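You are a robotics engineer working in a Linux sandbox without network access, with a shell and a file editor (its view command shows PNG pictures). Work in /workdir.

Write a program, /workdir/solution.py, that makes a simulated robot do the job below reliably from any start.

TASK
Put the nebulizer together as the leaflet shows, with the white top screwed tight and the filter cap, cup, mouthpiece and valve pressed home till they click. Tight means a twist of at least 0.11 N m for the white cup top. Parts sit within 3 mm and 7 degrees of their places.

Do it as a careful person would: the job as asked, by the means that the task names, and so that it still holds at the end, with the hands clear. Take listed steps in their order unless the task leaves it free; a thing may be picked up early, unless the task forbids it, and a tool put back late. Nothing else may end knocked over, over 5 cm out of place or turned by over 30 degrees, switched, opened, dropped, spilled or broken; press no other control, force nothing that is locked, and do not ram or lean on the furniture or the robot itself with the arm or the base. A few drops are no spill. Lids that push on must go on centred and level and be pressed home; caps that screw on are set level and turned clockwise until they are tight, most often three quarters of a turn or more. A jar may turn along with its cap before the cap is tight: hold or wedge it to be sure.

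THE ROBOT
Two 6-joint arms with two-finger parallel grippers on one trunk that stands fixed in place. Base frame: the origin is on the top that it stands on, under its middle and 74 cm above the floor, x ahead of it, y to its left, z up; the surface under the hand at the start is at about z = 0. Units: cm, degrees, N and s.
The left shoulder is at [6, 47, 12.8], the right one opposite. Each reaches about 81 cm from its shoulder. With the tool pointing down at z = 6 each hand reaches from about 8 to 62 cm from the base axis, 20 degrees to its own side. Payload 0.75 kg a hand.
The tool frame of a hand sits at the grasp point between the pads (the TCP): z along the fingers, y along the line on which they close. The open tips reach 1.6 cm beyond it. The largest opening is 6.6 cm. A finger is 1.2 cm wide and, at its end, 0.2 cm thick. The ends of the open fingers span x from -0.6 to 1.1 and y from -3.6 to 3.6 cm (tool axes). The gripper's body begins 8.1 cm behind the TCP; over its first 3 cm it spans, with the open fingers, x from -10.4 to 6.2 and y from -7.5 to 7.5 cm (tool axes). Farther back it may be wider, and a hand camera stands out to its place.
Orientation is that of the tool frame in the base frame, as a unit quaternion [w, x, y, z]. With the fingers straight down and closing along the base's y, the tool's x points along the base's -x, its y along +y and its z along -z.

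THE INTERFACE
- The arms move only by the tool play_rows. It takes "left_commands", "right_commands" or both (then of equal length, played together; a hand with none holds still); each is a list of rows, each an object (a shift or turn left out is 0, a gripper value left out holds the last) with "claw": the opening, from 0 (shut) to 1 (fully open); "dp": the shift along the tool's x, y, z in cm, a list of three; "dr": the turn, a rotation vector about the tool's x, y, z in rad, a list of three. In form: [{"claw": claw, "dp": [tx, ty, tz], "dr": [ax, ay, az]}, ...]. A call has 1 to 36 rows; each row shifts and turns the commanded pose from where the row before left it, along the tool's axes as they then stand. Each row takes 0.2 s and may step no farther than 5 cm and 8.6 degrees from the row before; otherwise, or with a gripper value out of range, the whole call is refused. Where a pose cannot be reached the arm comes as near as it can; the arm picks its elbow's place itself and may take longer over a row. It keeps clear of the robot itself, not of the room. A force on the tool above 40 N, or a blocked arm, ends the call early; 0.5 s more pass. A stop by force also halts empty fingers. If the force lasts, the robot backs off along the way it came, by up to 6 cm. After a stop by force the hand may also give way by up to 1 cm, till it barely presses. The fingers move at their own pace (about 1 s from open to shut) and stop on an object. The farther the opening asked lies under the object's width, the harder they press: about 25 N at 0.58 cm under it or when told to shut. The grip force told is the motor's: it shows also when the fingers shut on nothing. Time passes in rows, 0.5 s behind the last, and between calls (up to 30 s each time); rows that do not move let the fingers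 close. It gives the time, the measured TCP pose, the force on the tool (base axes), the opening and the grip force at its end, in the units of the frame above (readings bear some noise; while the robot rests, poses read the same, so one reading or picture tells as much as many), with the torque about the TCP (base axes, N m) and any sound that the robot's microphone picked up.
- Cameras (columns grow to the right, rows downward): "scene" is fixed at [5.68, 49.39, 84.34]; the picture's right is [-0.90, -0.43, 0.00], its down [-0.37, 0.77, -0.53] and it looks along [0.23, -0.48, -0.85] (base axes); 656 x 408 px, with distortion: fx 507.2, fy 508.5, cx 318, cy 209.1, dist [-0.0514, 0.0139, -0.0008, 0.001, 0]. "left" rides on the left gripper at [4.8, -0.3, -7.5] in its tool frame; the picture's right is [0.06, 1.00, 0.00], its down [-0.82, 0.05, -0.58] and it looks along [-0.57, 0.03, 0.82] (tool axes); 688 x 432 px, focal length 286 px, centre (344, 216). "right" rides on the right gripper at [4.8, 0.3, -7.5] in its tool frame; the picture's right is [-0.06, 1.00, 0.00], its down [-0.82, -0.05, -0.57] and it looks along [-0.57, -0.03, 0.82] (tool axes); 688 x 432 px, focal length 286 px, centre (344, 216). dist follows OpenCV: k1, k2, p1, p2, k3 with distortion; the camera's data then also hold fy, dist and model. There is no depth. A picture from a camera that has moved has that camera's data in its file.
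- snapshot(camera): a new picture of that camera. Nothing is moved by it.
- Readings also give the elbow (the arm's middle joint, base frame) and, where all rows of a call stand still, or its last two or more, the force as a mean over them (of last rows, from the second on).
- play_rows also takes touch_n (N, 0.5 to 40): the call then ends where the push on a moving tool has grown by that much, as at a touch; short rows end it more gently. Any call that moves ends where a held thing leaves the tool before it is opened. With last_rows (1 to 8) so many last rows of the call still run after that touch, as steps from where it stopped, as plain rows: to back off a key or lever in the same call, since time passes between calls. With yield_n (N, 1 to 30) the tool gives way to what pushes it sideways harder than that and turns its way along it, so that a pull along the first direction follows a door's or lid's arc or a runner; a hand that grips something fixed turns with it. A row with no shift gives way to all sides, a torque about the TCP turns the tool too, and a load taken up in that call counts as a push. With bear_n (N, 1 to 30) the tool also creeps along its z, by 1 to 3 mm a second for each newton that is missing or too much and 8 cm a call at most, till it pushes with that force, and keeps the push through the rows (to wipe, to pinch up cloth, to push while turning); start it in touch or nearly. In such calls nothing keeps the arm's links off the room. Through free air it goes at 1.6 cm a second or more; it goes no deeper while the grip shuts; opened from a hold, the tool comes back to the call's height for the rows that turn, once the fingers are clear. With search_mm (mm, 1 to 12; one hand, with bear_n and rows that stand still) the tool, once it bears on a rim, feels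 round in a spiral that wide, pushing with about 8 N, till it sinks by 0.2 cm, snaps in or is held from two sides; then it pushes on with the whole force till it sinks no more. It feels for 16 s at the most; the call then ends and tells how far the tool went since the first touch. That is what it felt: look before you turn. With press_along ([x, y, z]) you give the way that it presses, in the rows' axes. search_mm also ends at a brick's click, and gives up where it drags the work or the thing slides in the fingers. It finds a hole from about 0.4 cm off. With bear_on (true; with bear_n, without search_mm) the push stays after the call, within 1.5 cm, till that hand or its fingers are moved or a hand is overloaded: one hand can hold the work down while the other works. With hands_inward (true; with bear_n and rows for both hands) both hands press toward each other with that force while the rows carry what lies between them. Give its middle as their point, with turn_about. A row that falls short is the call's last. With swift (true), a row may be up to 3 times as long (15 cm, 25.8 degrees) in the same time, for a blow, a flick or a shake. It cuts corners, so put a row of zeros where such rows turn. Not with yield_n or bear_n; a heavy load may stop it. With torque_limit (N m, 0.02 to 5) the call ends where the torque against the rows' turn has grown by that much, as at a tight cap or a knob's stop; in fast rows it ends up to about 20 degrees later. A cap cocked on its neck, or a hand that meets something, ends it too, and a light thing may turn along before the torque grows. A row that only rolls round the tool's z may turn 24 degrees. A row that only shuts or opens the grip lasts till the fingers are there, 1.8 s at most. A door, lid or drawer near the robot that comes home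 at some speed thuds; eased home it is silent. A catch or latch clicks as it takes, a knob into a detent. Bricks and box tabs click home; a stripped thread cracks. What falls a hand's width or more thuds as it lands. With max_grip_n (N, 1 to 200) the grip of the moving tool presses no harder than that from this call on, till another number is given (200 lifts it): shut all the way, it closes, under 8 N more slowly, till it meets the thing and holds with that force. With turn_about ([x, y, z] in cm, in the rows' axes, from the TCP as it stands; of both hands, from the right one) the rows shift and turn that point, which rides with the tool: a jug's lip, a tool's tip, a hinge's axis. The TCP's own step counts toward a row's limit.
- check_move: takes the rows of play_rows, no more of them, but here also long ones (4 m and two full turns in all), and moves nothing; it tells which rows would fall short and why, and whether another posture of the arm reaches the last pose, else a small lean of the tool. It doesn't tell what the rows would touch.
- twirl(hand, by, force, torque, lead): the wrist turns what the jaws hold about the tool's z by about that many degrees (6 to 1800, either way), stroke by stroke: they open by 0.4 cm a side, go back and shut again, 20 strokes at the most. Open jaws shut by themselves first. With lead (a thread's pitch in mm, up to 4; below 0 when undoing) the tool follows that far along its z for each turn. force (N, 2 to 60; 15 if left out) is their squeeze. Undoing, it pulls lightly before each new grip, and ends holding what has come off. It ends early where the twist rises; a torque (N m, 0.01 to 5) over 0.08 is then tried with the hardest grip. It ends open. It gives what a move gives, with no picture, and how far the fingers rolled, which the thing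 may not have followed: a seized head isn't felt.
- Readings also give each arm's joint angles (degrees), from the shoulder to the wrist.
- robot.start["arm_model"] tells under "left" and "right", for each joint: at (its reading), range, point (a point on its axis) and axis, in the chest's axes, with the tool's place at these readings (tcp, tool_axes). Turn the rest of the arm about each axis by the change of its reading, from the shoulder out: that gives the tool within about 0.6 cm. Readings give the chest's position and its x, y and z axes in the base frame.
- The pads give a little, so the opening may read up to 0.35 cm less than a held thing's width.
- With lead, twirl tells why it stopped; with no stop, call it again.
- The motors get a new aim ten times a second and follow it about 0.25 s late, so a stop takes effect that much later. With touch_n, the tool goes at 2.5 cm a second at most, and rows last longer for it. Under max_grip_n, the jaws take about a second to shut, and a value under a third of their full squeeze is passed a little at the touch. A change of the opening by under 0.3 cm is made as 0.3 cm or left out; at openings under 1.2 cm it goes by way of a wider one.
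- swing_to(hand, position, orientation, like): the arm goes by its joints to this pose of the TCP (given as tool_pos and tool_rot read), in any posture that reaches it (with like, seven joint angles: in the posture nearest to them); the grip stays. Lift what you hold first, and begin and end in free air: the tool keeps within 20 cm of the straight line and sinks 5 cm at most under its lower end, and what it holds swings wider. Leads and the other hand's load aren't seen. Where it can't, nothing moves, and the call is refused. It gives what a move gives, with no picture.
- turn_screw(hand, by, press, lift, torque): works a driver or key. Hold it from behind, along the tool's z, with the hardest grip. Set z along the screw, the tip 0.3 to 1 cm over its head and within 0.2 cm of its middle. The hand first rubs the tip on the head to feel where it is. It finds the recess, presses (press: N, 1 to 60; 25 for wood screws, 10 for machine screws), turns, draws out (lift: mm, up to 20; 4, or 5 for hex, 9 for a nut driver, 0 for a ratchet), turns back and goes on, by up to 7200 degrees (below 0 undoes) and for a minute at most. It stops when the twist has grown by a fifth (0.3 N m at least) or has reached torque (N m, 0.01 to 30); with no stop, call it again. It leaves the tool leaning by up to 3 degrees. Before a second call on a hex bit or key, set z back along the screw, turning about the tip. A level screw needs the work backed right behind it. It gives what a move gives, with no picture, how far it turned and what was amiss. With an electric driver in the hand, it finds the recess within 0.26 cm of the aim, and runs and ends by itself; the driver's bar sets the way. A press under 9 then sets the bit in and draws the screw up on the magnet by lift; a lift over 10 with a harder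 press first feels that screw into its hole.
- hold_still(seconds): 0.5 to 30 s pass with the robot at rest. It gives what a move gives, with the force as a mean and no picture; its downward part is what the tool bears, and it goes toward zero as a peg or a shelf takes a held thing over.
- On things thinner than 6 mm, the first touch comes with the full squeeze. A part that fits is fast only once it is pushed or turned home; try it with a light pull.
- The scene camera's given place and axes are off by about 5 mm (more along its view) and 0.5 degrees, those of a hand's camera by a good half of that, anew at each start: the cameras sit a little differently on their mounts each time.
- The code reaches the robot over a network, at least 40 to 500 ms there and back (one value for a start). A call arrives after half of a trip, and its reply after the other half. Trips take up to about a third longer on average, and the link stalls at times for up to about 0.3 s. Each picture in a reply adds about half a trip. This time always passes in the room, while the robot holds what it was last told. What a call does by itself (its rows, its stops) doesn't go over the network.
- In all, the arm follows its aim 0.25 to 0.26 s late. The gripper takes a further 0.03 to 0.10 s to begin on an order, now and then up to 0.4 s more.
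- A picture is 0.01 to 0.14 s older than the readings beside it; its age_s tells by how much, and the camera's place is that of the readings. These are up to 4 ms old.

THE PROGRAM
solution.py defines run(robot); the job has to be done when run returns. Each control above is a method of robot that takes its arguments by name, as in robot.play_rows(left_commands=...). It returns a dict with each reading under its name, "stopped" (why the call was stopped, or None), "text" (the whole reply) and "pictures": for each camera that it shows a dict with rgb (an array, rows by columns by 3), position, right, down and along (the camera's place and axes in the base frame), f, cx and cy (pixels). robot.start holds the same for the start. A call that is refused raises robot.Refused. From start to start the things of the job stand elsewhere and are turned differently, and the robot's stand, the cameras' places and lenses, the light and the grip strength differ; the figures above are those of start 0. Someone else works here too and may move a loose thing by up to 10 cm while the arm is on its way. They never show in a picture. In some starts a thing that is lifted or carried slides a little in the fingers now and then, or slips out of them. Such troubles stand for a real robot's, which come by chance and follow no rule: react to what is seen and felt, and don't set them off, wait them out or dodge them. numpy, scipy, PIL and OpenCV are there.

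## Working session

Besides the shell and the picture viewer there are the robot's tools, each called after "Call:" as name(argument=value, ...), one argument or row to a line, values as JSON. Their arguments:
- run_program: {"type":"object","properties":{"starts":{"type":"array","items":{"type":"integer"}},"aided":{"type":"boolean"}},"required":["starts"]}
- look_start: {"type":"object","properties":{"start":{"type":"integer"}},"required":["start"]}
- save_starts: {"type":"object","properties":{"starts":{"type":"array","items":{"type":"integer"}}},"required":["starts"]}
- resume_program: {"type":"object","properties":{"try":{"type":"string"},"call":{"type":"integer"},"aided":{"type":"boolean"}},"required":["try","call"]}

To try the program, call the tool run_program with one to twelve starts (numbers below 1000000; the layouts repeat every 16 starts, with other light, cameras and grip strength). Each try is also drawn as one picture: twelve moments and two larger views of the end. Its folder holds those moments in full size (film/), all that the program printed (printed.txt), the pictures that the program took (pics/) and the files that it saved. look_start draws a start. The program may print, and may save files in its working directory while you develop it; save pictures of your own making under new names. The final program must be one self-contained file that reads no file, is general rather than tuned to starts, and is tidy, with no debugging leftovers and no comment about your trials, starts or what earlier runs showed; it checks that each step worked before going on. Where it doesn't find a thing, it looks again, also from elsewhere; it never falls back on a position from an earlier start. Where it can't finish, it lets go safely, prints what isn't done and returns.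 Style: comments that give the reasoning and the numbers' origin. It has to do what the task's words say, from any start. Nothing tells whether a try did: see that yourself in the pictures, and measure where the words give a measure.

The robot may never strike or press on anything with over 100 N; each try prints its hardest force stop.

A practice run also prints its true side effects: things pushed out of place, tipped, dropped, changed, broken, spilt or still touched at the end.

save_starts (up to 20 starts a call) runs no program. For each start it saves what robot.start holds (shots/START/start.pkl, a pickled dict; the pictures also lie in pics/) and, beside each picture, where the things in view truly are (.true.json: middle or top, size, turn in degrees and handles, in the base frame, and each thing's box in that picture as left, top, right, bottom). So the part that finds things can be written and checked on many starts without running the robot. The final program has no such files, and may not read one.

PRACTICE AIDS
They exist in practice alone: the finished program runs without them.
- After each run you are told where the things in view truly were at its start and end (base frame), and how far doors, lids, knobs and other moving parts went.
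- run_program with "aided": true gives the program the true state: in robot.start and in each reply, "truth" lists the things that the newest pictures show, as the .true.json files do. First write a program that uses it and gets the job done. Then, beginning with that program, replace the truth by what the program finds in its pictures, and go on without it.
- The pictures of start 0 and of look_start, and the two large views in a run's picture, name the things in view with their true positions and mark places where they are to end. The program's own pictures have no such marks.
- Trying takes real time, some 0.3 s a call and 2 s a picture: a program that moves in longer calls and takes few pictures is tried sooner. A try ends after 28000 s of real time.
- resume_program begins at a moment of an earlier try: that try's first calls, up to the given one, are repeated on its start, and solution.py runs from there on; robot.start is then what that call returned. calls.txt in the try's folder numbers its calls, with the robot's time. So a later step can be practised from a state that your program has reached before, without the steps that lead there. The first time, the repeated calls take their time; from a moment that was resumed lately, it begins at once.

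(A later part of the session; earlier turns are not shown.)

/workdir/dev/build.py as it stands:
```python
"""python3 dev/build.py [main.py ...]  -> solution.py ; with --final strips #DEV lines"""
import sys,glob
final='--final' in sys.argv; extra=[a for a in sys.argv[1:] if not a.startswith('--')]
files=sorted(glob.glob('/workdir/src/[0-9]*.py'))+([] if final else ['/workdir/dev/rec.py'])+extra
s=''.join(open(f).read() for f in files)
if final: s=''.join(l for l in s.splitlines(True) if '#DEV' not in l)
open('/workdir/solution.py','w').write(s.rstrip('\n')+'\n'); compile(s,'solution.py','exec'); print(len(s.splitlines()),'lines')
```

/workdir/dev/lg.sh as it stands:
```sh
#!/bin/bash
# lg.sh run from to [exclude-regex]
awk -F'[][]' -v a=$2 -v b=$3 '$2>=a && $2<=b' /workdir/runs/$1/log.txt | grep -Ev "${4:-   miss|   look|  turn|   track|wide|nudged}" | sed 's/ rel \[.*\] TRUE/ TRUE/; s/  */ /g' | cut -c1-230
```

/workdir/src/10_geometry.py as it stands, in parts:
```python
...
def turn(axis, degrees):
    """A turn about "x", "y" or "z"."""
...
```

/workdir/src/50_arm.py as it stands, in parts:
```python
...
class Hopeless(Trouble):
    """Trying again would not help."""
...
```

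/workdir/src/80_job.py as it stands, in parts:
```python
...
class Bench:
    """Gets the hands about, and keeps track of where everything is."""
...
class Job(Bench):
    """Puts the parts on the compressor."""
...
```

View /workdir/runs/025_start65/film.png

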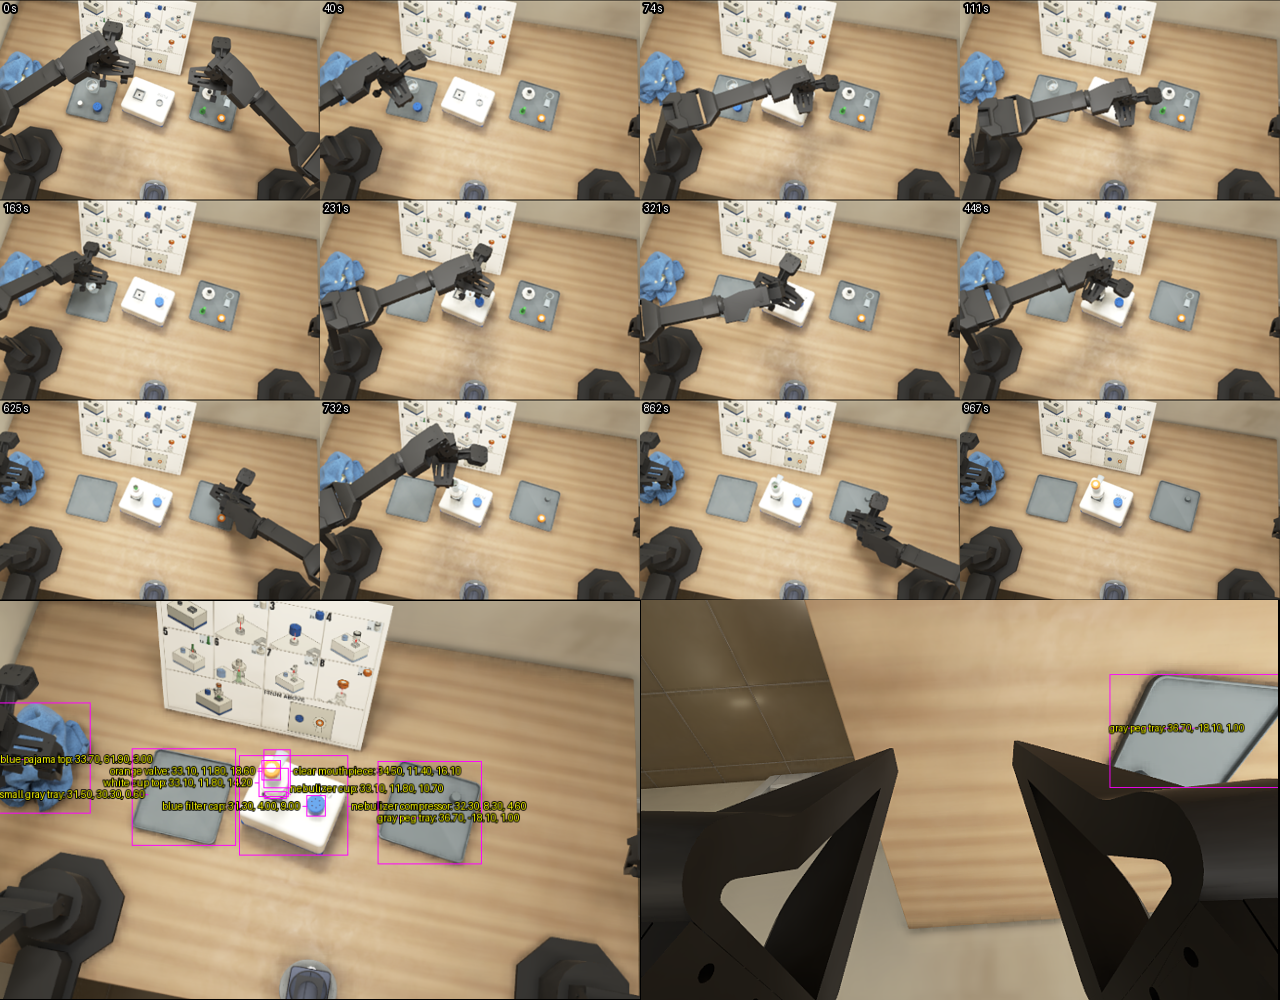

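```bash
cd /workdir/dev && ./lg.sh 025_start65 94 204 '   miss|   look|  turn|nudged|push' ; cat y1.py
```

```text
[94] EST cap [32.15 3.21 7.69] yaw -73.4 tilt 0.4 TRUE [31.6, 3.4, 9.0] yaw -167.0 tilt 0 z [7.8, 10.3]
[94] off cap [-0.02 -0.02 -0.12] 0.5 -150.2
[94] == fit cup 0
[94] off cup [18.75 2.81 -7.4 ] 0.0 -76.8
[101] EST cup [35.53 29.91 0.41] yaw -3.2 tilt 0.1 TRUE [35.0, 30.1, 3.3] yaw -93.0 tilt 0 z [0.4, 6.2]
[101] plan 0.35 left 0
[110] EST cup [35.53 29.9 0.4 ] yaw -3.2 tilt 0.1 TRUE [35.0, 30.1, 3.3] yaw -93.0 tilt 0 z [0.4, 6.2]
[111] shut 4.1 22.8
[113] wide track 0.05 0.81 0.82 [-0. 0.01 0.02 0.06 0.85 0.04]
[113] wide track 0.1 0.81 0.81 [-0.04 0.02 0.01 -0. 0.15 0.01]
[113] track 0.81 [-0.04 0.02 0.01 -0. 0.15 0.01] w 4.1 22.6
[115] wide track 0.05 0.79 0.82 [0.03 0. 0.24 0.02 0.07 0. ]
[115] wide track 0.1 0.79 0.8 [-0.01 -0. 0.26 0.02 -0.27 0. ]
[115] track 0.79 [-0.02 0. 0.22 -0.01 -0.93 -0. ] w 4.06 21.8
[117] wide track 0.05 0.77 0.76 [-0.1 0.01 -0.05 -0.09 -1.96 -0. ]
[117] wide track 0.1 0.77 0.77 [-0.01 0.01 -0.02 -0.12 -0.45 0. ]
[117] track 0.77 [-0.01 0.01 -0.02 -0.12 -0.45 0. ] w 4.02 20.1
[119] wide track 0.05 0.77 0.79 [ 0.08 0.01 0.04 -0.18 1.63 0. ]
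[119] wide track 0.1 0.77 0.82 [ 0.08 -0.01 0.19 0.09 3.26 -0.01]
[119] wide track 0.15 0.77 0.82 [ 0.14 0.01 0.18 -0.05 4. 0. ]
[119] track 0.77 [ 0.02 0.02 0.01 -0.22 0.37 -0. ] w 4.02 19.9
[121] wide track 0.05 0.76 0.79 [ 0.07 -0.01 0.03 0.07 1.32 -0. ]
[121] wide track 0.1 0.76 0.76 [ 0. -0. 0. 0.04 0.05 0. ]
[121] wide track 0.15 0.76 0.77 [ 0.23 -0.02 0.26 0.31 6.6 -0.01]
[121] track 0.76 [ 0. -0. 0. 0.04 0.05 0. ] w 4.02 20.2
[123] wide track 0.05 0.71 0.76 [ 0.06 -0.01 0.03 0.09 1.2 -0. ]
[123] wide track 0.1 0.76 0.78 [ 0.07 -0.02 0.17 0.21 2.83 0. ]
[123] wide track 0.15 0.76 0.78 [ 0.12 -0.01 0.17 0.12 3.62 -0. ]
[123] track 0.76 [ 0.06 -0.01 0.03 0.09 1.2 -0. ] w 4.02 19.8
[125] wide track 0.05 0.75 0.75 [0.01 0. 0.06 0.01 0.67 0.01]
[125] wide track 0.1 0.75 0.76 [-0.03 -0.01 0.07 0.09 0.37 0. ]
[125] wide track 0.15 0.75 0.77 [ 0.06 -0. 0.13 0.02 2.37 0.01]
[125] track 0.75 [-0.04 0. 0.03 -0.04 -0.28 0. ] w 4.02 19.9
[128] lined [ 0.06 -0.01 0.2 -0.12 -0.03 -0.54]
[129] in 0.6 [ 0.11 0. 0.58 -0.38 -0.24 -0.01] [3.4, -4.2, 14.0]
[130] in 0.0 [ 0.14 -0.05 1.16 -0.67 -0.79 0.09] [3.3, -3.2, 20.5]
[133] wide track 0.05 0.76 0.8 [ 0.07 -0. 0.01 0.05 1.68 0.01]
[133] wide track 0.1 0.76 0.79 [0.05 0. 0.06 0. 1.9 0.01]
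[133] wide track 0.15 0.76 0.79 [ 0.14 0.01 0.11 -0.05 3.77 0.01]
[133] track 0.76 [ 0.02 0. -0.04 -0.04 0.33 0. ] w 4.02 19.9
[133] rest [ 0.14 -0.17 1.33 -0.7 -0.77 0.14]
[133] TROUBLE the cup does not go in
[134] == fit cup 1
[136] wide track 0.05 0.77 0.77 [ 0.07 0.01 0.05 -0.08 1.74 0. ]
[136] wide track 0.1 0.77 0.77 [-0. 0.01 -0. -0.13 -0.06 0. ]
[136] track 0.77 [-0. 0.01 -0. -0.13 -0.06 0. ] w 4.02 19.4
[138] track 0.9 [ 0. 0.02 -0.01 -0.16 -0.14 0.01] w 4.02 20.0
[140] wide track 0.05 0.74 0.78 [ 0.08 -0.01 0.07 0.16 1.94 -0. ]
[140] wide track 0.1 0.74 0.76 [ 0.04 -0.02 0.08 0.25 1.59 -0.01]
[140] wide track 0.15 0.74 0.78 [ 0.2 -0.02 0.17 0.22 5.08 -0. ]
[140] track 0.74 [ 0.01 -0.02 0.02 0.2 0.3 -0. ] w 4.02 19.8
[142] wide track 0.05 0.76 0.79 [ 0.07 -0. 0.05 0.01 1.7 0. ]
[142] wide track 0.1 0.76 0.78 [ 0.03 -0.01 0.1 0.05 1.55 0. ]
[142] wide track 0.15 0.76 0.79 [0.08 0. 0.05 0. 1.86 0.01]
[142] track 0.76 [-0. -0. 0. 0.03 -0.02 -0. ] w 4.02 19.6
[144] wide track 0.05 0.75 0.75 [0.07 0. 0.05 0.01 1.61 0.01]
[144] wide track 0.1 0.75 0.75 [ 0.03 -0. 0.06 0.04 1.13 -0. ]
[144] wide track 0.15 0.75 0.76 [ 0.08 0. 0.05 -0. 1.81 0.01]
[144] track 0.75 [-0. 0. 0. -0.01 0.01 -0. ] w 4.02 19.7
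[146] wide track 0.05 0.77 0.79 [ 0.06 -0. 0.05 0.03 1.46 0. ]
[146] wide track 0.1 0.77 0.77 [ 0.03 -0. 0.06 0.04 1.07 -0. ]
[146] track 0.77 [-0. -0. 0.01 0.02 0.06 -0. ] w 4.02 19.7
[147] lined [ 0.01 0.04 0.07 -0.29 0. -0.05]
[148] in 0.6 [-0.01 0.02 0.41 -0.43 -0.22 0.25] [0.3, -1.1, 9.8]
[149] in 0.0 [-0.03 0.02 0.99 -0.93 -0.64 0.23] [2.3, -5.7, 21.1]
[152] wide track 0.05 0.77 0.8 [ 0.11 0. 0.01 -0.03 1.78 0.01]
[152] wide track 0.1 0.77 0.77 [ 0.07 0.01 -0.01 -0.16 0.92 0. ]
[152] track 0.77 [ 0.07 0.01 -0.01 -0.16 0.92 0. ] w 4.02 20.1
[152] rest [-0. -0.02 0.97 -0.74 0.25 0.41]
[152] TROUBLE the cup does not go in
[153] == fit cup 2
[155] wide track 0.05 0.75 0.79 [-0.09 0.02 -0.04 -0.23 -1.68 0. ]
[155] wide track 0.1 0.75 0.79 [-0.05 0.02 -0.06 -0.26 -1.37 0.01]
[155] wide track 0.15 0.75 0.8 [-0.14 0.03 -0.09 -0.33 -2.97 0. ]
[155] track 0.75 [-0.02 0.03 -0. -0.32 -0.27 0.01] w 4.02 19.9
[157] wide track 0.05 0.76 0.8 [ 0.06 -0.01 0.03 0.12 1.3 0.01]
[157] wide track 0.1 0.76 0.77 [-0.02 -0. -0.06 0.05 -0.98 0.01]
[157] wide track 0.15 0.76 0.77 [-0.11 -0.01 -0.05 0.1 -2.04 -0.01]
[157] track 0.76 [ 0.01 -0.01 0. 0.12 0.22 -0. ] w 4.02 19.7
[159] wide track 0.05 0.79 0.78 [ 0.04 0. 0.03 -0.01 1. 0.01]
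[159] wide track 0.1 0.79 0.8 [ 0.04 -0.01 0.11 0.12 1.89 -0.01]
[159] track 0.79 [ 0.02 0. 0.02 0.02 0.49 -0. ] w 4.02 19.3
[161] wide track 0.05 0.79 0.85 [-0.07 -0. -0.05 0.01 -1.67 -0.01]
[161] track 0.85 [-0.07 -0. -0.05 0.01 -1.67 -0.01] w 4.02 20.3
[163] wide track 0.05 0.74 0.75 [ 0.09 0.03 0.04 -0.26 1.86 0.02]
[163] wide track 0.1 0.74 0.76 [ 0.05 0. 0.1 -0. 1.77 0. ]
[163] wide track 0.15 0.74 0.77 [ 0.14 0.01 0.15 -0.07 3.89 0.01]
[163] track 0.74 [ 0.03 0.03 -0. -0.35 0.43 0.01] w 4.02 20.0
[165] wide track 0.05 0.76 0.79 [ 0.06 -0.02 0.04 0.25 1.44 0. ]
[165] wide track 0.1 0.76 0.83 [ 0.03 -0.03 0.1 0.35 1.44 -0.01]
[165] wide track 0.15 0.76 0.82 [ 0.12 -0.02 0.15 0.22 3.44 -0.01]
[165] track 0.76 [ 0. -0.01 -0. 0.13 0.01 -0. ] w 4.02 19.9
[165] lined [ 0.06 0.01 0.21 -0.06 0.03 0. ]
[166] in 0.6 [ 0.13 0.03 0.59 -0.5 -0.55 0.09] [4.9, -6.1, 17.9]
[167] in 0.0 [ 0.1 -0. 1.15 -1.05 -1.05 0.19] [5.0, -5.8, 21.5]
[170] wide track 0.05 0.8 0.82 [ 0.13 0.01 -0.01 -0.11 2.16 0.01]
[170] wide track 0.1 0.8 0.8 [ 0.08 0.01 0.01 -0.12 1.5 0. ]
[170] track 0.8 [ 0.09 0.01 -0.02 -0.19 1.34 0. ] w 4.02 19.9
[170] rest [ 0.1 -0.03 1.16 -0.54 0.11 0.19]
[170] TROUBLE the cup does not go in
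[171] == fit cup 3
[173] wide track 0.05 0.8 0.79 [ 0.06 0.02 0.02 -0.28 1.18 0.02]
[173] wide track 0.1 0.8 0.8 [ 0.02 0.02 0. -0.3 0.35 0.01]
[173] track 0.8 [ 0.02 0.02 0. -0.3 0.35 0.01] w 4.02 20.7
[175] wide track 0.05 0.77 0.76 [-0.05 0.01 -0.02 -0.07 -1.05 -0.01]
[175] wide track 0.1 0.77 0.78 [-0. 0.02 -0.04 -0.17 -0.38 0.01]
[175] track 0.77 [-0.01 0.01 -0. -0.16 -0.11 0.01] w 4.02 20.3
[177] wide track 0.05 0.76 0.79 [ 0.07 -0.01 0.02 0.17 1.32 -0. ]
[177] wide track 0.1 0.76 0.79 [ 0.03 -0.01 0.04 0.14 0.78 -0.01]
[177] wide track 0.15 0.76 0.8 [ 0.24 -0. 0.15 0.05 5.81 -0.01]
[177] track 0.76 [ 0.02 -0.01 -0. 0.1 0.2 -0.01] w 4.02 20.1
[179] wide track 0.05 0.78 0.79 [-0.03 -0.01 -0.02 0.05 -0.7 -0. ]
[179] wide track 0.1 0.78 0.78 [ 0. -0. -0. -0.02 -0.02 0. ]
[179] track 0.78 [ 0. -0. -0. -0.02 -0.02 0. ] w 4.02 20.1
[181] wide track 0.05 0.81 0.79 [ 0.06 -0.01 0.02 0.17 1.19 -0. ]
[181] wide track 0.1 0.81 0.81 [ 0.02 0. 0.04 0.07 0.72 -0. ]
[181] track 0.81 [-0. 0. 0. -0.01 0.02 0. ] w 4.02 20.1
[183] wide track 0.05 0.79 0.77 [ 0.06 -0.01 0.03 0.13 1.25 -0. ]
[183] wide track 0.1 0.79 0.79 [ 0. 0. -0. -0.03 0.03 0. ]
[183] track 0.79 [ 0. 0. -0. -0.03 0.03 0. ] w 4.02 20.4
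[183] lined [ 0.04 -0.01 0.23 -0.2 -0.28 -0. ]
[184] in 0.6 [ 0.04 -0.04 0.35 -0.34 -0.15 0.22] [-0.3, -1.6, 6.2]
[185] in 0.0 [ 0.05 -0. 0.82 -0.7 -0.59 0.3 ] [0.9, -1.8, 17.2]
[192] wide track 0.05 0.78 0.8 [-0.04 -0.04 -0.08 0.5 -0.75 -0.02]
[192] wide track 0.1 0.78 0.81 [ 0.01 -0.03 -0.1 0.38 -0.23 -0.02]
[192] track 0.78 [ 0. -0.03 -0.07 0.41 -0. -0.02] w 4.02 19.4
[192] rest [-0.04 0.05 -0. -0.78 -0.28 0.96]
[199] # play_rows ['heard: snap']
[204] EST cup [34.05 11.02 8.03] yaw -12.7 tilt 3.1 TRUE [33.4, 11.3, 10.7] yaw -105.0 tilt 0 z [7.8, 13.6]
[204] off cup [-0.03 -0.04 0.21] 3.0 -88.9
[204] == fit baffle 0
[204] off baffle [-24.3 -5.96 -9.61] 0.1 -76.3
[204] EST baffle [ 34.01 -13.96 0.2 ] yaw -0.1 tilt 0.0 TRUE [33.4, -13.4, 2.9] yaw -98.0 tilt 0 z [0.4, 5.4]
[204] plan 3.36 left 28
from lib import *
import re
name=sys.argv[1]; tn=[k for k,v in NAMES.items() if v==name][0]
for d in sorted(glob.glob('../runs/01[57]*')+glob.glob('../runs/02*')):
    L=pickle.load(open(d+'/log.pkl','rb')); K=pickle.load(open(d+'/kept.pkl','rb')); txt=open(d+'/log.txt').read().split('\n'); cur=None
    for k,l in enumerate(txt):
        if '== fit' in l: cur=l.split()[3]
        if 'lined' in l and cur==name:
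            j=int(re.match(r'\[(\d+)',l).group(1)); i=max(x for x in K if x<=j)
            T={t['name']:t for t in L[i][2].get('truth') or []}
            if tn not in T or 'nebulizer compressor' not in T: continue
            c=T['nebulizer compressor']; t=T[tn]; C=true_pose(c); seat=C@shift(*PARTS[name].seat)
            P=K[i]['tool']@K[i]['load'][1]; Ce=K[i]['things']['compressor']@shift(*PARTS[name].seat); rel=inverse(Ce)@P
            mid=(0,-1.45 if name=='mouthpiece' else 0,PARTS[name].height/2)
            e=carry(inverse(seat),t['centre'])-carry(rel,mid); h=inverse(upright(inverse(Ce)@K[i]['tool']))[:3,:3]@e
            rest=next(x for x in txt[k:] if ' rest ' in x); r=float(re.findall(r'-?\d+\.\d*',rest)[2])
            print(d[-11:],K[i]['side'][0],'pitch %2d'%(180-tilt_of(K[i]['tool'])),'true-est (hand x,y,z)',h,'yaw true %4.0f est %4.1f'%(wrapped(t['yaw']-c['yaw'],90),wrapped(heading(rel[:,0]),90)),'tilt',t['tilt'],'rest',r,'FAIL' if 'TROUBLE' in txt[txt.index(rest,k)+1] else '')
```

```bash
cd /workdir/dev && ./lg.sh 025_start75 102 201 '   miss|   look|  turn|nudged|push' ; ./lg.sh 025_start65 430 480 '   miss|  turn|push'
```

```text
[102] EST cap [22.89 5.42 7.67] yaw -47.8 tilt 0.6 TRUE [23.2, 4.9, 9.0] yaw -150.0 tilt 0 z [7.8, 10.3]
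[102] off cap [ 0.02 -0.02 -0.13] 0.6 -30.1
[102] == fit cup 0
[102] off cup [-8.86 23.36 -7.4 ] 0.0 17.7
[109] EST cup [29.14 27.93 0.4 ] yaw -12.4 tilt 0.1 TRUE [29.6, 27.4, 3.3] yaw -101.0 tilt 0 z [0.4, 6.2]
[109] plan 0.48 left 0
[118] EST cup [29.12 27.94 0.41] yaw -12.4 tilt 0.1 TRUE [29.6, 27.4, 3.3] yaw -101.0 tilt 0 z [0.4, 6.2]
[119] shut 4.1 22.6
[121] wide track 0.05 0.85 0.86 [ 0.03 0. 0.04 -0. 0.87 0.01]
[121] track 0.85 [ 0. 0. 0.03 -0. 0.44 -0. ] w 4.1 22.2
[123] wide track 0.05 0.8 0.76 [ 0.05 -0.01 0.05 0.15 1.32 0. ]
[123] wide track 0.1 0.8 0.8 [-0.01 -0.01 0.03 0.14 0.22 -0. ]
[123] track 0.8 [-0.01 -0.01 0.03 0.14 0.22 -0. ] w 4.1 22.0
[125] wide track 0.05 0.79 0.78 [ 0.07 0. 0.01 -0.03 1.1 0. ]
[125] wide track 0.1 0.79 0.79 [-0.01 -0. -0.02 -0.01 -0.33 0. ]
[125] track 0.79 [-0.01 -0. -0.02 -0.01 -0.33 0. ] w 4.1 22.4
[127] wide track 0.05 0.76 0.78 [ 0.07 0.04 0.03 -0.39 1.3 0.01]
[127] wide track 0.1 0.76 0.81 [-0.01 0.03 -0.04 -0.37 -0.71 -0. ]
[127] wide track 0.15 0.76 0.83 [-0.27 0.01 -0.13 -0.18 -5.15 -0.01]
[127] track 0.76 [ 0.02 0.03 0.01 -0.28 0.32 -0. ] w 4.1 22.4
[129] wide track 0.05 0.77 0.78 [-0.06 -0.02 -0.01 0.16 -1.35 0. ]
[129] wide track 0.1 0.77 0.78 [ 0. -0.02 0.05 0.23 0.37 0. ]
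[129] track 0.77 [-0.01 -0.02 0.02 0.16 -0.12 0. ] w 4.07 21.5
[131] wide track 0.05 0.76 0.77 [-0.03 0. -0.02 -0.04 -0.79 -0. ]
[131] wide track 0.1 0.76 0.8 [ 0.03 -0.01 0.07 0.12 1.21 0. ]
[131] wide track 0.15 0.76 0.81 [0.22 0. 0.12 0.08 4.94 0.01]
[131] track 0.76 [ 0.01 0. -0.01 -0.04 0.03 -0. ] w 4.07 21.4
[133] track 0.91 [-0.02 -0. 0. 0.06 -0.15 0. ] w 4.07 21.3
[136] lined [-0.02 -0.15 0.06 -0.46 0.04 -0.1 ]
[137] in 0.6 [-0.03 -0.13 0.52 -0.64 -0.1 -0.17] [7.0, -13.1, 8.9]
[138] in 0.0 [ 0.07 -0.02 0.99 -0.87 -0.55 -0.21] [-3.3, 4.6, 9.3]
[147] wide track 0.05 0.68 0.7 [ 0.08 -0.01 -0.18 0.42 2.09 -0. ]
[147] wide track 0.1 0.68 0.73 [-0.06 -0.01 -0.39 0.32 -2.64 0. ]
[147] wide track 0.15 0.68 0.75 [-0.12 -0.01 -0.36 0.34 -3.18 -0.01]
[147] track 0.68 [-0.01 -0.01 -0.21 0.36 0.39 -0.01] w 4.1 22.3
[147] rest [ 0.13 0.01 0.77 -0.96 -0.09 0.01]
[147] TROUBLE the cup does not go in
[148] == fit cup 1
[150] wide track 0.05 0.66 0.67 [-0.06 -0.02 -0.03 0.26 -1.07 -0.01]
[150] wide track 0.1 0.66 0.66 [-0. -0.03 -0.06 0.38 -0.63 -0. ]
[150] wide track 0.15 0.66 0.66 [-0.24 -0.02 -0.19 0.24 -5.38 0. ]
[150] track 0.66 [-0.01 -0.02 -0.02 0.29 -0.3 -0. ] w 4.1 22.0
[152] wide track 0.05 0.67 0.68 [-0.07 0.02 -0.01 -0.16 -1.09 -0.01]
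[152] wide track 0.1 0.67 0.67 [ 0.01 0.01 -0. -0.07 0.12 -0. ]
[152] wide track 0.15 0.67 0.72 [-0.22 -0.01 -0.18 -0.02 -5.14 -0.01]
[152] track 0.67 [ 0.01 0.01 -0. -0.07 0.12 -0. ] w 4.1 22.3
[154] wide track 0.05 0.76 0.75 [-0.04 0.01 -0.02 -0.08 -0.82 -0.01]
[154] wide track 0.1 0.76 0.78 [ 0.02 -0. -0.05 0.05 -0.26 -0. ]
[154] wide track 0.15 0.76 0.78 [-0.13 -0. -0.19 -0.04 -4.17 -0. ]
[154] track 0.76 [ 0.01 -0. -0.01 0.03 0.02 -0. ] w 4.1 21.6
[156] wide track 0.05 0.78 0.72 [-0.04 -0.01 -0.01 0.05 -0.61 0. ]
[156] wide track 0.1 0.78 0.78 [ 0.02 -0. -0.04 0.02 -0.16 -0. ]
[156] track 0.78 [ 0. -0.01 0. 0.11 0.08 0. ] w 4.1 22.6
[158] wide track 0.05 0.78 0.73 [-0.03 0.01 -0.02 -0.16 -0.73 -0.01]
[158] wide track 0.1 0.78 0.78 [ 0.01 -0.01 -0. 0.07 0.07 0. ]
[158] track 0.78 [ 0.01 -0.01 -0. 0.07 0.07 0. ] w 4.1 22.4
[160] wide track 0.05 0.75 0.72 [-0.06 0.01 -0. -0.12 -0.85 -0. ]
[160] wide track 0.1 0.75 0.78 [ 0.02 0.02 -0.04 -0.15 -0.26 -0. ]
[160] wide track 0.15 0.75 0.77 [-0.13 0.02 -0.15 -0.31 -3.72 0. ]
[160] track 0.75 [-0.01 -0. 0. 0.02 -0.16 -0. ] w 4.1 22.2
[162] lined [-0.05 -0.03 0.13 -0.06 0.14 -0.33]
[163] in 0.6 [ 0.07 -0.01 0.3 -0.35 -0.23 -0.02] [7.6, -12.3, 8.6]
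[164] in 0.0 [ 0.06 0.01 0.88 -0.71 -0.52 -0.14] [-1.9, 5.5, 9.4]
[168] wide track 0.05 0.73 0.7 [-0.03 0.01 -0.04 -0.12 -0.73 -0. ]
[168] wide track 0.1 0.73 0.76 [-0.01 0.02 -0.13 -0.22 -1.62 -0.01]
[168] wide track 0.15 0.73 0.75 [-0.09 0.01 -0.18 -0.3 -3.28 0.01]
[168] track 0.73 [ 0.02 0. -0.02 -0.01 0.19 -0. ] w 4.1 21.7
[168] rest [ 0.08 0.03 0.94 -0.69 -0.72 -0.19]
[168] TROUBLE the cup does not go in
[169] == fit cup 2
[171] wide track 0.05 0.71 0.73 [ 0.07 -0.03 0.03 0.47 1.56 -0.01]
[171] wide track 0.1 0.71 0.71 [-0. -0.02 -0.01 0.3 -0.12 -0. ]
[171] wide track 0.15 0.71 0.72 [ 0.12 -0.02 0.12 0.22 3.57 -0.01]
[171] track 0.71 [-0. -0.02 -0.01 0.3 -0.12 -0. ] w 4.1 22.4
[173] wide track 0.05 0.7 0.68 [-0.06 0. -0.02 -0.03 -1.18 0. ]
[173] wide track 0.1 0.7 0.72 [ 0.01 -0. -0.05 0.05 -0.45 -0. ]
[173] wide track 0.15 0.7 0.75 [-0.14 -0.01 -0.12 0.06 -3.49 0.01]
[173] track 0.7 [ 0. 0. -0. 0.02 0.01 -0. ] w 4.1 22.4
[175] wide track 0.05 0.79 0.79 [-0.04 0. -0.02 -0.06 -0.93 0.01]
[175] wide track 0.1 0.79 0.82 [-0. 0.02 -0.04 -0.23 -0.47 -0. ]
[175] track 0.79 [-0. 0.01 -0.01 -0.13 -0.13 0. ] w 4.1 22.4
[177] wide track 0.05 0.78 0.78 [-0.03 -0.01 -0.02 0.1 -0.74 0.01]
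[177] wide track 0.1 0.78 0.83 [ 0.02 0. -0.03 -0.02 -0.16 -0. ]
[177] track 0.78 [ 0.01 -0.01 0. 0.07 0.13 -0. ] w 4.1 22.4
[179] wide track 0.05 0.79 0.8 [-0.03 -0.01 -0.02 0.02 -0.7 0.01]
[179] wide track 0.1 0.79 0.81 [ 0.01 0.01 -0.04 -0.13 -0.27 -0. ]
[179] track 0.79 [ 0.02 0. 0.01 -0.03 0.36 0. ] w 4.1 22.0
[181] wide track 0.05 0.76 0.77 [-0.06 -0.01 -0.02 0.08 -1.16 0.01]
[181] wide track 0.1 0.76 0.79 [-0.01 -0. -0.04 0.01 -0.69 -0. ]
[181] wide track 0.15 0.76 0.76 [ 0.12 -0.01 0.1 0.17 3.27 -0. ]
[181] track 0.76 [-0.02 -0.01 -0.01 0.09 -0.32 -0. ] w 4.1 22.7
[181] lined [-0.04 -0.01 -0.15 0.13 0.43 -0.35]
[182] in 0.6 [ 0.1 -0. 0.18 0.3 -0.17 0.08] [9.2, -13.8, 2.4]
[183] in 0.0 [ 0.05 0.03 0.27 0.18 0.03 -0.39] [9.3, -13.3, 3.5]
[189] wide track 0.05 0.78 0.81 [-0.03 -0.01 -0.05 -0.03 -0.77 0.03]
[189] wide track 0.1 0.78 0.78 [ 0.05 -0.01 -0.01 0.01 1.08 0.01]
[189] track 0.78 [ 0.05 -0.01 -0.01 0.01 1.08 0.01] w 4.07 21.8
[189] rest [-0.04 0.02 0.1 0.95 -0.39 -0.52]
[196] # play_rows ['heard: snap']
[201] EST cup [30.49 2.91 7.76] yaw -108.3 tilt 0.4 TRUE [30.8, 2.4, 10.7] yaw 163.0 tilt 0 z [7.8, 13.6]
[201] off cup [-0.02 0.01 -0.04] 0.4 -90.9
[201] == fit baffle 0
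[201] off baffle [ -2.15 -22.67 -9.57] 0.0 17.3
[201] EST baffle [ 21.69 -18.1 0.24] yaw -0.1 tilt 0.0 TRUE [22.0, -18.3, 2.9] yaw -82.0 tilt 0 z [0.4, 5.4]
[201] plan 1.46 right 10
[430] look right compr=0.93 left =0.97
[430] wide track 0.05 0.82 0.69 [-0.02 0.01 0. 1.43 -0.3 2.36]
[430] track 0.82 [-0.01 0.01 0. -0.19 -0.07 -0.21] w 2.69 21.3
[432] look right compr=0.96 left =0.98
[432] wide track 0.05 0.59 0.77 [-0.03 0.02 0.04 -0.36 -0.11 -0.3 ]
[432] wide track 0.1 0.77 0.81 [-0.03 0.01 0.01 -0.38 -0.35 -0.44]
[432] wide track 0.15 0.77 0.82 [-0.03 0.01 0.02 -0.37 -0.51 -0.42]
[432] track 0.77 [-0.03 0.02 0.04 -0.36 -0.11 -0.3 ] w 2.69 21.6
[434] look right compr=0.93 left =1.00
[434] wide track 0.05 0.73 0.83 [-0. -0.01 -0.01 0.25 -0.28 0.17]
[434] track 0.83 [-0. -0.01 -0.01 0.25 -0.28 0.17] w 2.69 22.4
[434] lined [ 0.03 0.03 -0.6 -0.14 0.04 -0.53]
[435] in 1.2 [-0.02 0.02 -0.26 -0.05 0.16 -0.17] [2.2, 5.9, -1.1]
[436] in 0.9 [-0.03 0.01 0.05 -0.05 0.16 -0.17] [6.4, 14.0, 3.4]
[437] in 0.6 [-0.01 0.04 0.28 0.11 0.23 0.05] [9.8, 20.6, 8.8]
[439] look right compr=0.91 left =0.98
[439] wide track 0.05 0.66 0.81 [ 0. -0.01 -0.01 0.06 0.04 -0.04]
[439] wide track 0.1 0.81 0.81 [ 0.02 -0.01 -0.02 0.2 0.17 0.08]
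[439] track 0.81 [ 0. -0.01 -0.01 0.06 0.04 -0.04] w 2.69 21.7
[439] rest [ 0.03 -0.02 0.89 0.06 0.29 -0.23]
[441] look right compr=0.97 left =0.98 mouth=0.74
[443] look right compr=0.88 left =0.99 mouth=0.74
[443] EST mouthpiece [33.89 11.75 15.15] yaw -13.6 tilt 2.2 TRUE [32.9, 10.6, 17.6] yaw -13.0 tilt 1 z [15.3, 19.9]
[443] == fit mouthpiece 1
[443] off mouthpiece [ 0.01 -0.05 1.18] 2.2 -90.3
[446] look left compr=0.82 right=1.00 mouth=0.71 valve=1.00
[448] look left compr=0.72 left =1.00 right=0.99 mouth=0.80 valve=1.00
[448] EST mouthpiece [33.87 11.74 15.15] yaw -9.6 tilt 2.1 TRUE [32.9, 10.6, 17.6] yaw -13.0 tilt 1 z [15.3, 19.9]
[448] plan 0.61 left 0
[451] nudged? mouthpiece 0.51 0.57
[451] look left compr=0.78 right=0.99 mouth=0.51 valve=0.99
[451] TROUBLE the mouthpiece is not as it was seen
[453] == fit mouthpiece 2
[453] -- find mouthpiece [33.87 11.74 15.15]
[456] look left compr=0.63 left =1.00 right=1.00
[456] search mouthpiece [38, 24, 16, 10] (array([33.9 , 11.83, 15.32]), 0)
[458] look left compr=0.82 right=1.00 mouth=0.69 valve=1.00
[460] look left compr=0.80 left =1.00 right=1.00 mouth=0.70 valve=1.00
[460] EST mouthpiece [33.58 11.93 15.32] yaw -11.1 tilt 4.4 TRUE [32.9, 10.6, 17.6] yaw -13.0 tilt 1 z [15.3, 19.9]
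[460] off mouthpiece [0.1 0.32 1.35] 4.4 -88.1
[462] look left compr=0.87 right=1.00 mouth=0.73 valve=1.00
[464] look left compr=0.77 left =1.00 right=1.00 mouth=0.69 valve=0.98
[464] EST mouthpiece [33.57 11.91 15.31] yaw -11.2 tilt 4.4 TRUE [32.9, 10.6, 17.6] yaw -13.0 tilt 1 z [15.3, 19.9]
[464] plan 0.67 left 0
[467] look left compr=0.87 right=1.00 mouth=0.64 valve=0.96
[469] look left compr=0.86 right=1.00 mouth=0.63 valve=0.98
[471] look left compr=0.89 right=0.98 mouth=0.75 valve=0.94
[473] look left compr=0.92 right=0.97 mouth=0.70 valve=0.92
[473] EST mouthpiece [33.59 11.89 15.36] yaw -11.7 tilt 4.1 TRUE [32.9, 10.6, 17.6] yaw -13.0 tilt 1 z [15.3, 19.9]
[474] shut 2.77 22.5
[476] look left compr=0.93 right=0.90 valve=0.92
[476] wide track 0.05 0.71 0.74 [-0.1 0.02 -0.05 -0.39 -1.24 -0.35]
[476] wide track 0.1 0.71 0.71 [-0.08 0.01 -0.06 -0.37 -0.91 -0.37]
[476] wide track 0.15 0.71 0.69 [-0.12 0.01 -0.03 -0.36 -1.41 -0.38]
[476] track 0.71 [-0.08 0.01 -0.06 -0.37 -0.91 -0.37] w 2.81 23.0
[478] look left compr=0.88 left =1.00 right=0.98
[478] wide track 0.05 0.64 0.63 [ 0.02 0.02 -0.02 -0.14 0.32 -0.13]
[478] wide track 0.1 0.64 0.64 [-0.14 0.02 0.1 -0.1 -0.82 0.04]
[478] wide track 0.15 0.64 0.63 [ 0.02 0.01 -0.01 -0.1 0.41 -0.11]
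[478] track 0.64 [-0.01 0.02 -0.01 -0.16 -0.03 -0.16] w 2.77 23.0
[480] look left compr=0.79 left =1.00 right=1.00 valve=1.00
[480] wide track 0.05 0.65 0.65 [ 0.06 0.02 -0. -0.19 0.77 1.43]
[480] wide track 0.1 0.65 0.65 [ 0.03 0.02 0. -0.28 0.34 1.47]
[480] wide track 0.15 0.65 0.64 [ 0.07 0.01 -0. -0.12 0.97 1.43]
[480] track 0.65 [ 0.03 0.02 0. -0.28 0.34 1.47] w 2.77 22.2
```

```bash
cd /workdir/dev && python3 y1.py cup 2>&1 | tail -70
```

```text
015_start16 l pitch  0 true-est (hand x,y,z) [ 0.04 -0.08  0.01] yaw true    1 est  0.1 tilt 1 rest -0.01 
015_start17 l pitch  0 true-est (hand x,y,z) [-0.02 -0.04  0.05] yaw true    0 est  0.2 tilt 1 rest 0.1 
015_start18 l pitch 19 true-est (hand x,y,z) [ 0.05 -0.01 -0.02] yaw true    1 est -0.0 tilt 0 rest 0.1 
015_start25 l pitch 10 true-est (hand x,y,z) [0.02 0.05 0.02] yaw true   -2 est -0.1 tilt 1 rest 0.02 
015_start30 l pitch  0 true-est (hand x,y,z) [0.04 0.05 0.07] yaw true    0 est  0.2 tilt 1 rest -0.02 
015_start31 l pitch 35 true-est (hand x,y,z) [ 0.04  0.06 -0.04] yaw true   -1 est -0.0 tilt 0 rest 0.76 FAIL
015_start31 l pitch 35 true-est (hand x,y,z) [ 0.07  0.01 -0.  ] yaw true    3 est  0.1 tilt 0 rest 0.07 
017_start33 l pitch  0 true-est (hand x,y,z) [ 0.08 -0.01  0.03] yaw true    2 est  0.4 tilt 1 rest 0.01 
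017_start35 l pitch  9 true-est (hand x,y,z) [ 0.02 -0.05  0.03] yaw true   -1 est -0.2 tilt 1 rest 0.02 
017_start36 l pitch  1 true-est (hand x,y,z) [ 0.    0.04 -0.04] yaw true   -1 est -0.1 tilt 1 rest -0.06 
017_start37 l pitch  0 true-est (hand x,y,z) [ 0.07 -0.06  0.04] yaw true    3 est -0.2 tilt 0 rest -0.1 
017_start41 l pitch 10 true-est (hand x,y,z) [0.11 0.07 0.  ] yaw true    0 est  0.0 tilt 0 rest 0.0 
017_start46 l pitch  0 true-est (hand x,y,z) [-0.07  0.01 -0.02] yaw true    0 est  0.2 tilt 0 rest 0.02 
22_start102 l pitch 10 true-est (hand x,y,z) [-0.03  0.02 -0.03] yaw true   -1 est  0.2 tilt 0 rest 0.04 
22_start108 l pitch 10 true-est (hand x,y,z) [ 0.02 -0.02  0.04] yaw true   -1 est -0.0 tilt 0 rest -0.0 
22_start116 l pitch  1 true-est (hand x,y,z) [-0.01  0.05 -0.03] yaw true   -1 est  0.0 tilt 1 rest 0.0 
22_start118 l pitch 10 true-est (hand x,y,z) [ 0.03  0.07 -0.01] yaw true   -2 est  0.0 tilt 0 rest 0.05 
22_start143 l pitch 36 true-est (hand x,y,z) [0.13 0.06 0.01] yaw true   -2 est -0.0 tilt 0 rest 0.34 
22_start148 l pitch  0 true-est (hand x,y,z) [ 0.08 -0.05 -0.01] yaw true   -5 est -0.1 tilt 1 rest 0.92 FAIL
22_start148 l pitch  2 true-est (hand x,y,z) [ 0.02  0.03 -0.01] yaw true    0 est  0.0 tilt 1 rest 0.04 
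22_start149 l pitch  0 true-est (hand x,y,z) [0.05 0.03 0.03] yaw true    4 est -0.0 tilt 1 rest 0.86 FAIL
22_start149 l pitch  2 true-est (hand x,y,z) [0.09 0.01 0.07] yaw true    9 est -0.1 tilt 2 rest 1.02 FAIL
22_start149 l pitch  2 true-est (hand x,y,z) [ 0.08 -0.01  0.08] yaw true    2 est  0.0 tilt 2 rest -0.02 
22_start161 l pitch  0 true-est (hand x,y,z) [-0.    0.01  0.  ] yaw true   -1 est -0.4 tilt 0 rest -0.02 
22_start167 l pitch  1 true-est (hand x,y,z) [ 0.08  0.01 -0.02] yaw true    1 est  0.3 tilt 1 rest 0.05 
22_start169 l pitch  9 true-est (hand x,y,z) [ 0.02 -0.01  0.02] yaw true   -2 est  0.1 tilt 0 rest 0.0 
22_start179 l pitch  9 true-est (hand x,y,z) [-0.04 -0.02  0.03] yaw true    0 est  0.2 tilt 1 rest 0.05 
022_start26 l pitch 10 true-est (hand x,y,z) [-0.02 -0.03  0.03] yaw true    0 est -0.1 tilt 0 rest -0.01 
023_start20 l pitch  1 true-est (hand x,y,z) [ 0.06  0.03 -0.03] yaw true   -1 est  0.0 tilt 1 rest -0.07 
023_start22 l pitch  7 true-est (hand x,y,z) [-0.03  0.01  0.02] yaw true   -4 est -0.1 tilt 1 rest 0.88 FAIL
023_start22 l pitch  7 true-est (hand x,y,z) [-0.05  0.05  0.04] yaw true    1 est  0.2 tilt 1 rest 0.03 
023_start38 l pitch  8 true-est (hand x,y,z) [0.22 0.04 0.15] yaw true  -18 est  0.1 tilt 2 rest 0.97 FAIL
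023_start38 l pitch 10 true-est (hand x,y,z) [0.18 0.05 0.18] yaw true  -13 est  0.2 tilt 2 rest 0.93 FAIL
023_start38 l pitch 14 true-est (hand x,y,z) [0.27 0.02 0.23] yaw true  -21 est -0.2 tilt 2 rest 1.01 FAIL
023_start38 l pitch 16 true-est (hand x,y,z) [0.26 0.07 0.18] yaw true   -3 est -0.1 tilt 2 rest 0.98 FAIL
023_start38 l pitch 21 true-est (hand x,y,z) [0.29 0.06 0.18] yaw true  -13 est  0.1 tilt 1 rest 1.02 FAIL
023_start38 l pitch 23 true-est (hand x,y,z) [0.34 0.06 0.12] yaw true    7 est -0.1 tilt 1 rest 1.02 FAIL
023_start38 l pitch 26 true-est (hand x,y,z) [0.26 0.02 0.08] yaw true  -16 est  0.1 tilt 2 rest 1.05 FAIL
023_start39 l pitch  1 true-est (hand x,y,z) [ 0.03 -0.07 -0.02] yaw true   -1 est  0.0 tilt 1 rest -0.08 
023_start40 l pitch  9 true-est (hand x,y,z) [-0.   -0.04  0.05] yaw true   -1 est  0.1 tilt 0 rest 0.02 
023_start42 l pitch 10 true-est (hand x,y,z) [ 0.05 -0.02  0.02] yaw true   -1 est  0.0 tilt 0 rest 0.07 
24_start169 l pitch  9 true-est (hand x,y,z) [ 0.03 -0.04  0.01] yaw true   -1 est  0.0 tilt 0 rest -0.12 
024_start40 l pitch 10 true-est (hand x,y,z) [ 0.04 -0.01 -0.04] yaw true   -5 est  0.1 tilt 0 rest 0.88 FAIL
024_start40 l pitch  9 true-est (hand x,y,z) [ 0.07  0.01 -0.03] yaw true    0 est  0.0 tilt 0 rest 0.02 
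024_start51 l pitch 10 true-est (hand x,y,z) [ 0.01 -0.02 -0.02] yaw true   -4 est  0.1 tilt 2 rest 1.03 FAIL
024_start51 l pitch  8 true-est (hand x,y,z) [-0.04 -0.02  0.05] yaw true    0 est -0.1 tilt 1 rest 0.03 
024_start56 l pitch 10 true-est (hand x,y,z) [-0.   -0.01  0.  ] yaw true   -1 est  0.2 tilt 1 rest -0.11 
024_start57 l pitch 10 true-est (hand x,y,z) [0.11 0.04 0.14] yaw true    3 est -0.0 tilt 5 rest 0.74 FAIL
024_start57 l pitch  9 true-est (hand x,y,z) [0.07 0.02 0.13] yaw true    8 est  0.1 tilt 4 rest 1.02 FAIL
024_start57 l pitch  8 true-est (hand x,y,z) [0.06 0.06 0.1 ] yaw true    0 est  0.1 tilt 4 rest -0.06 
024_start58 l pitch 10 true-est (hand x,y,z) [0.06 0.02 0.07] yaw true   -6 est  0.3 tilt 0 rest 0.93 FAIL
024_start58 l pitch 13 true-est (hand x,y,z) [ 0.07 -0.    0.03] yaw true   -1 est  0.2 tilt 0 rest 0.17 
024_start60 l pitch 10 true-est (hand x,y,z) [ 0.    0.12 -0.02] yaw true   -1 est  0.3 tilt 1 rest 0.02 
024_start63 l pitch 36 true-est (hand x,y,z) [-0.01  0.02 -0.  ] yaw true   -2 est  0.0 tilt 0 rest -0.07 
025_start65 l pitch  0 true-est (hand x,y,z) [ 0.04 -0.01 -0.03] yaw true  -12 est  0.0 tilt 0 rest 1.33 FAIL
025_start65 l pitch  0 true-est (hand x,y,z) [ 0.04 -0.04 -0.01] yaw true   -8 est -0.2 tilt 1 rest 0.97 FAIL
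025_start65 l pitch  1 true-est (hand x,y,z) [0.04 0.03 0.04] yaw true  -18 est  0.0 tilt 0 rest 1.16 FAIL
025_start65 l pitch  3 true-est (hand x,y,z) [ 0.05 -0.    0.02] yaw true   -3 est -0.0 tilt 1 rest -0.0 
025_start66 l pitch 19 true-est (hand x,y,z) [-0.01 -0.04 -0.04] yaw true   -1 est  0.0 tilt 0 rest 0.17 
025_start69 l pitch  0 true-est (hand x,y,z) [ 0.08 -0.01 -0.  ] yaw true   -2 est -0.5 tilt 1 rest 0.19 
025_start73 l pitch 10 true-est (hand x,y,z) [-0.03 -0.    0.04] yaw true   -2 est -0.3 tilt 0 rest -0.01 
025_start75 l pitch  0 true-est (hand x,y,z) [0.03 0.03 0.09] yaw true    6 est -0.1 tilt 0 rest 0.77 FAIL
025_start75 l pitch  1 true-est (hand x,y,z) [0.07 0.02 0.2 ] yaw true   11 est  0.4 tilt 4 rest 0.94 FAIL
025_start75 l pitch  0 true-est (hand x,y,z) [0.09 0.01 0.1 ] yaw true    0 est -0.4 tilt 3 rest 0.1 
025_start77 l pitch  0 true-est (hand x,y,z) [-0.02  0.05  0.05] yaw true    0 est  0.0 tilt 1 rest -0.0 
025_start78 l pitch  1 true-est (hand x,y,z) [0.02 0.06 0.03] yaw true    1 est  0.0 tilt 1 rest 0.03 
025_start79 l pitch 35 true-est (hand x,y,z) [ 0.   -0.03  0.04] yaw true   -1 est -0.0 tilt 0 rest 0.06 
```

```bash
cd /workdir && cat dev/e7.py | head -30; cat > dev/e8.py <<'EOF'

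_ff = Bench.find_foot; _n = [0]
def find_foot(self, views):
    _ff(self, views); _n[0] += 1
    if _n[0] == 1: self.things['cup'].pose = self.things['cup'].pose @ turn('z', 28)
Bench.find_foot = find_foot
_fit = Job.fit
def fit(self, name):
    if name == 'top': raise Hopeless('the test is over')
    _fit(self, name)
Job.fit = fit
EOF
python3 dev/build.py dev/e8.py
```

```text
_go = Job.go
def go(self, arm, pose):
    if not hasattr(self, 'todrop'):
        self.rng = np.random.default_rng(int(abs(self.world.robot.start['right_tool_pos'][0]) * 1000 + self.world.robot.start['pictures']['left']['f'] * 100))
        self.todrop = set(self.rng.permutation(list(PARTS))[:2]); log('TODROP', self.todrop); print(*self.todrop)
    if arm.load and arm.load.name in self.todrop:
        name = arm.load.name; self.todrop.discard(name); f = self.rng.uniform(-0.3, 0.8)
        p = nudged(arm.tool, step_between(arm.tool, pose) * np.clip(f, 0, 1)); high = self.safe_height(arm)
        p[2, 3] = high if f > 0 else high + f * 3.3 * (high - arm.tool[2, 3])
        arm.travel(arm.raised(p), high if f > 0 else 0)
        log('DROP', name, round(f, 2), (arm.tool @ arm.load.pose)[:3, 3])
        arm.jaws(min(PARTS[name].width + 0.5, WIDEST)); arm.jaws(0); arm.send([])
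    _go(self, arm, pose)
Job.go = go

_withdraw = Job.withdraw
def tilts():
    T = {}
    for e in LOG:
        for x in e[2].get('truth') or []: T[TRUE_NAMES.get(x['name'])] = (x['centre'], x.get('tilt'))
    return T['mouthpiece'], T['valve']
def withdraw(self):
    if 'valve' in self.fitted:
        print('before', tilts())
        shape = FURNITURE['compressor']
        for n in self.fitted[:-1]: shape = shape.joined(PARTS[n].shape, PARTS[n].seat)
        self.things['compressor'].shape = shape
        self.expect('valve', self.seat('valve'), 0)
        bd = Arm.bear_down
2023 lines
```

Call:
run_program(
  starts=[95,84],
  aided=true,
)

```text
start 95: the program ran to its end; ended at 464 s after 331 calls; force stops 0; side effects: none; picture: runs/026_start95/film.png
truly, at the start (base frame, cm): nebulizer compressor middle [40.0, -6.4, 4.6], turned -104.0 degrees; air filter middle [29.2, 21.2, 1.4], turned -78.0 degrees; green baffle middle [32.7, -27.7, 2.9], turned -111.0 degrees; blue filter cap middle [30.6, 14.3, 1.6], turned -78.0 degrees; nebulizer cup middle [36.7, 19.1, 3.3], turned -78.0 degrees; white cup top middle [39.6, -30.7, 2.1], turned -111.0 degrees; clear mouthpiece middle [35.9, -37.5, 2.7], turned -111.0 degrees; orange valve middle [29.3, -34.4, 1.3], turned -111.0 degrees; gray peg tray middle [35.0, -32.8, 1.0], turned -111.0 degrees; small gray tray middle [33.3, 18.4, 0.6], turned -78.0 degrees; nebulizer leaflet middle [61.2, -8.2, 13.3], turned -86.0 degrees
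truly, at the end (base frame, cm): nebulizer compressor middle [39.9, -6.3, 4.6], turned -104.0 degrees; green baffle middle [39.0, -9.7, 12.3], turned -35.0 degrees; blue filter cap middle [41.0, -1.9, 9.0], turned -124.0 degrees; nebulizer cup middle [39.1, -9.7, 10.7], turned -13.0 degrees; white cup top middle [39.6, -30.7, 2.1], turned -111.0 degrees; clear mouthpiece middle [35.9, -37.5, 2.7], turned -111.0 degrees; orange valve middle [29.3, -34.4, 1.3], turned -111.0 degrees; blue pajama top middle [33.7, 46.9, 3.0], its own corners (two of the hem, then the upper outer ends) [[36.2, 47.9, 1.2], [33.9, 48.7, 0.1], [27.5, 55.5, 0.1], [36.7, 37.0, 1.6]], the middle of its top edge [28.7, 44.9, 0.2], 22% lying open; gray peg tray middle [35.0, -32.8, 1.0], turned -111.0 degrees; small gray tray middle [33.3, 18.4, 0.6], turned -79.0 degrees
cup TROUBLE the cup does not go in
cup TROUBLE the cup does not go in
cup TROUBLE the cup does not go in
cup TROUBLE the cup does not go in
cup TROUBLE the cup does not go in
top TROUBLE the test is over
Stopped, because the test is over. Not fitted: top, mouthpiece, valve.

start 84: the program ran to its end; ended at 507 s after 323 calls; force stops 0; side effects: none; picture: runs/026_start84/film.png
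truly, at the start (base frame, cm): nebulizer compressor middle [22.8, 1.3, 4.6], turned 152.0 degrees; green baffle middle [23.4, -19.2, 2.9], turned -77.0 degrees; blue filter cap middle [22.0, 25.3, 1.6], turned -124.0 degrees; nebulizer cup middle [29.7, 24.2, 3.3], turned -124.0 degrees; white cup top middle [30.8, -17.8, 2.1], turned -77.0 degrees; clear mouthpiece middle [31.6, -25.5, 2.7], turned -77.0 degrees; orange valve middle [24.4, -26.7, 1.3], turned -77.0 degrees; nebulizer leaflet middle [53.9, -0.5, 13.3], turned -94.0 degrees; gray peg tray middle [28.2, -22.2, 1.0], turned -77.0 degrees; small gray tray middle [26.8, 26.2, 0.6], turned -124.0 degrees
truly, at the end (base frame, cm): nebulizer compressor middle [22.7, 1.5, 4.6], turned 152.0 degrees; green baffle middle [19.6, 3.1, 12.3], turned -55.0 degrees; blue filter cap middle [26.7, -0.6, 9.0], turned -163.0 degrees; nebulizer cup middle [19.6, 3.1, 10.7], turned -119.0 degrees; white cup top middle [30.8, -17.8, 2.1], turned -77.0 degrees; clear mouthpiece middle [31.6, -25.5, 2.7], turned -77.0 degrees; orange valve middle [24.4, -26.7, 1.3], turned -77.0 degrees; blue pajama top middle [28.7, 56.9, 3.0], its own corners (two of the hem, then the upper outer ends) [[31.2, 57.9, 1.2], [28.9, 58.7, 0.1], [22.5, 65.5, 0.1], [31.7, 47.0, 1.6]], the middle of its top edge [23.7, 54.9, 0.2], 22% lying open; small gray tray middle [26.8, 26.2, 0.6], turned -124.0 degrees; gray peg tray middle [28.2, -22.2, 1.0], turned -77.0 degrees
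cup TROUBLE the cup does not go in
cup TROUBLE the cup does not go in
cup TROUBLE the cup does not go in
cup TROUBLE the cup does not go in
cup TROUBLE the cup does not go in
top TROUBLE the test is over
Stopped, because the test is over. Not fitted: top, mouthpiece, valve.
```

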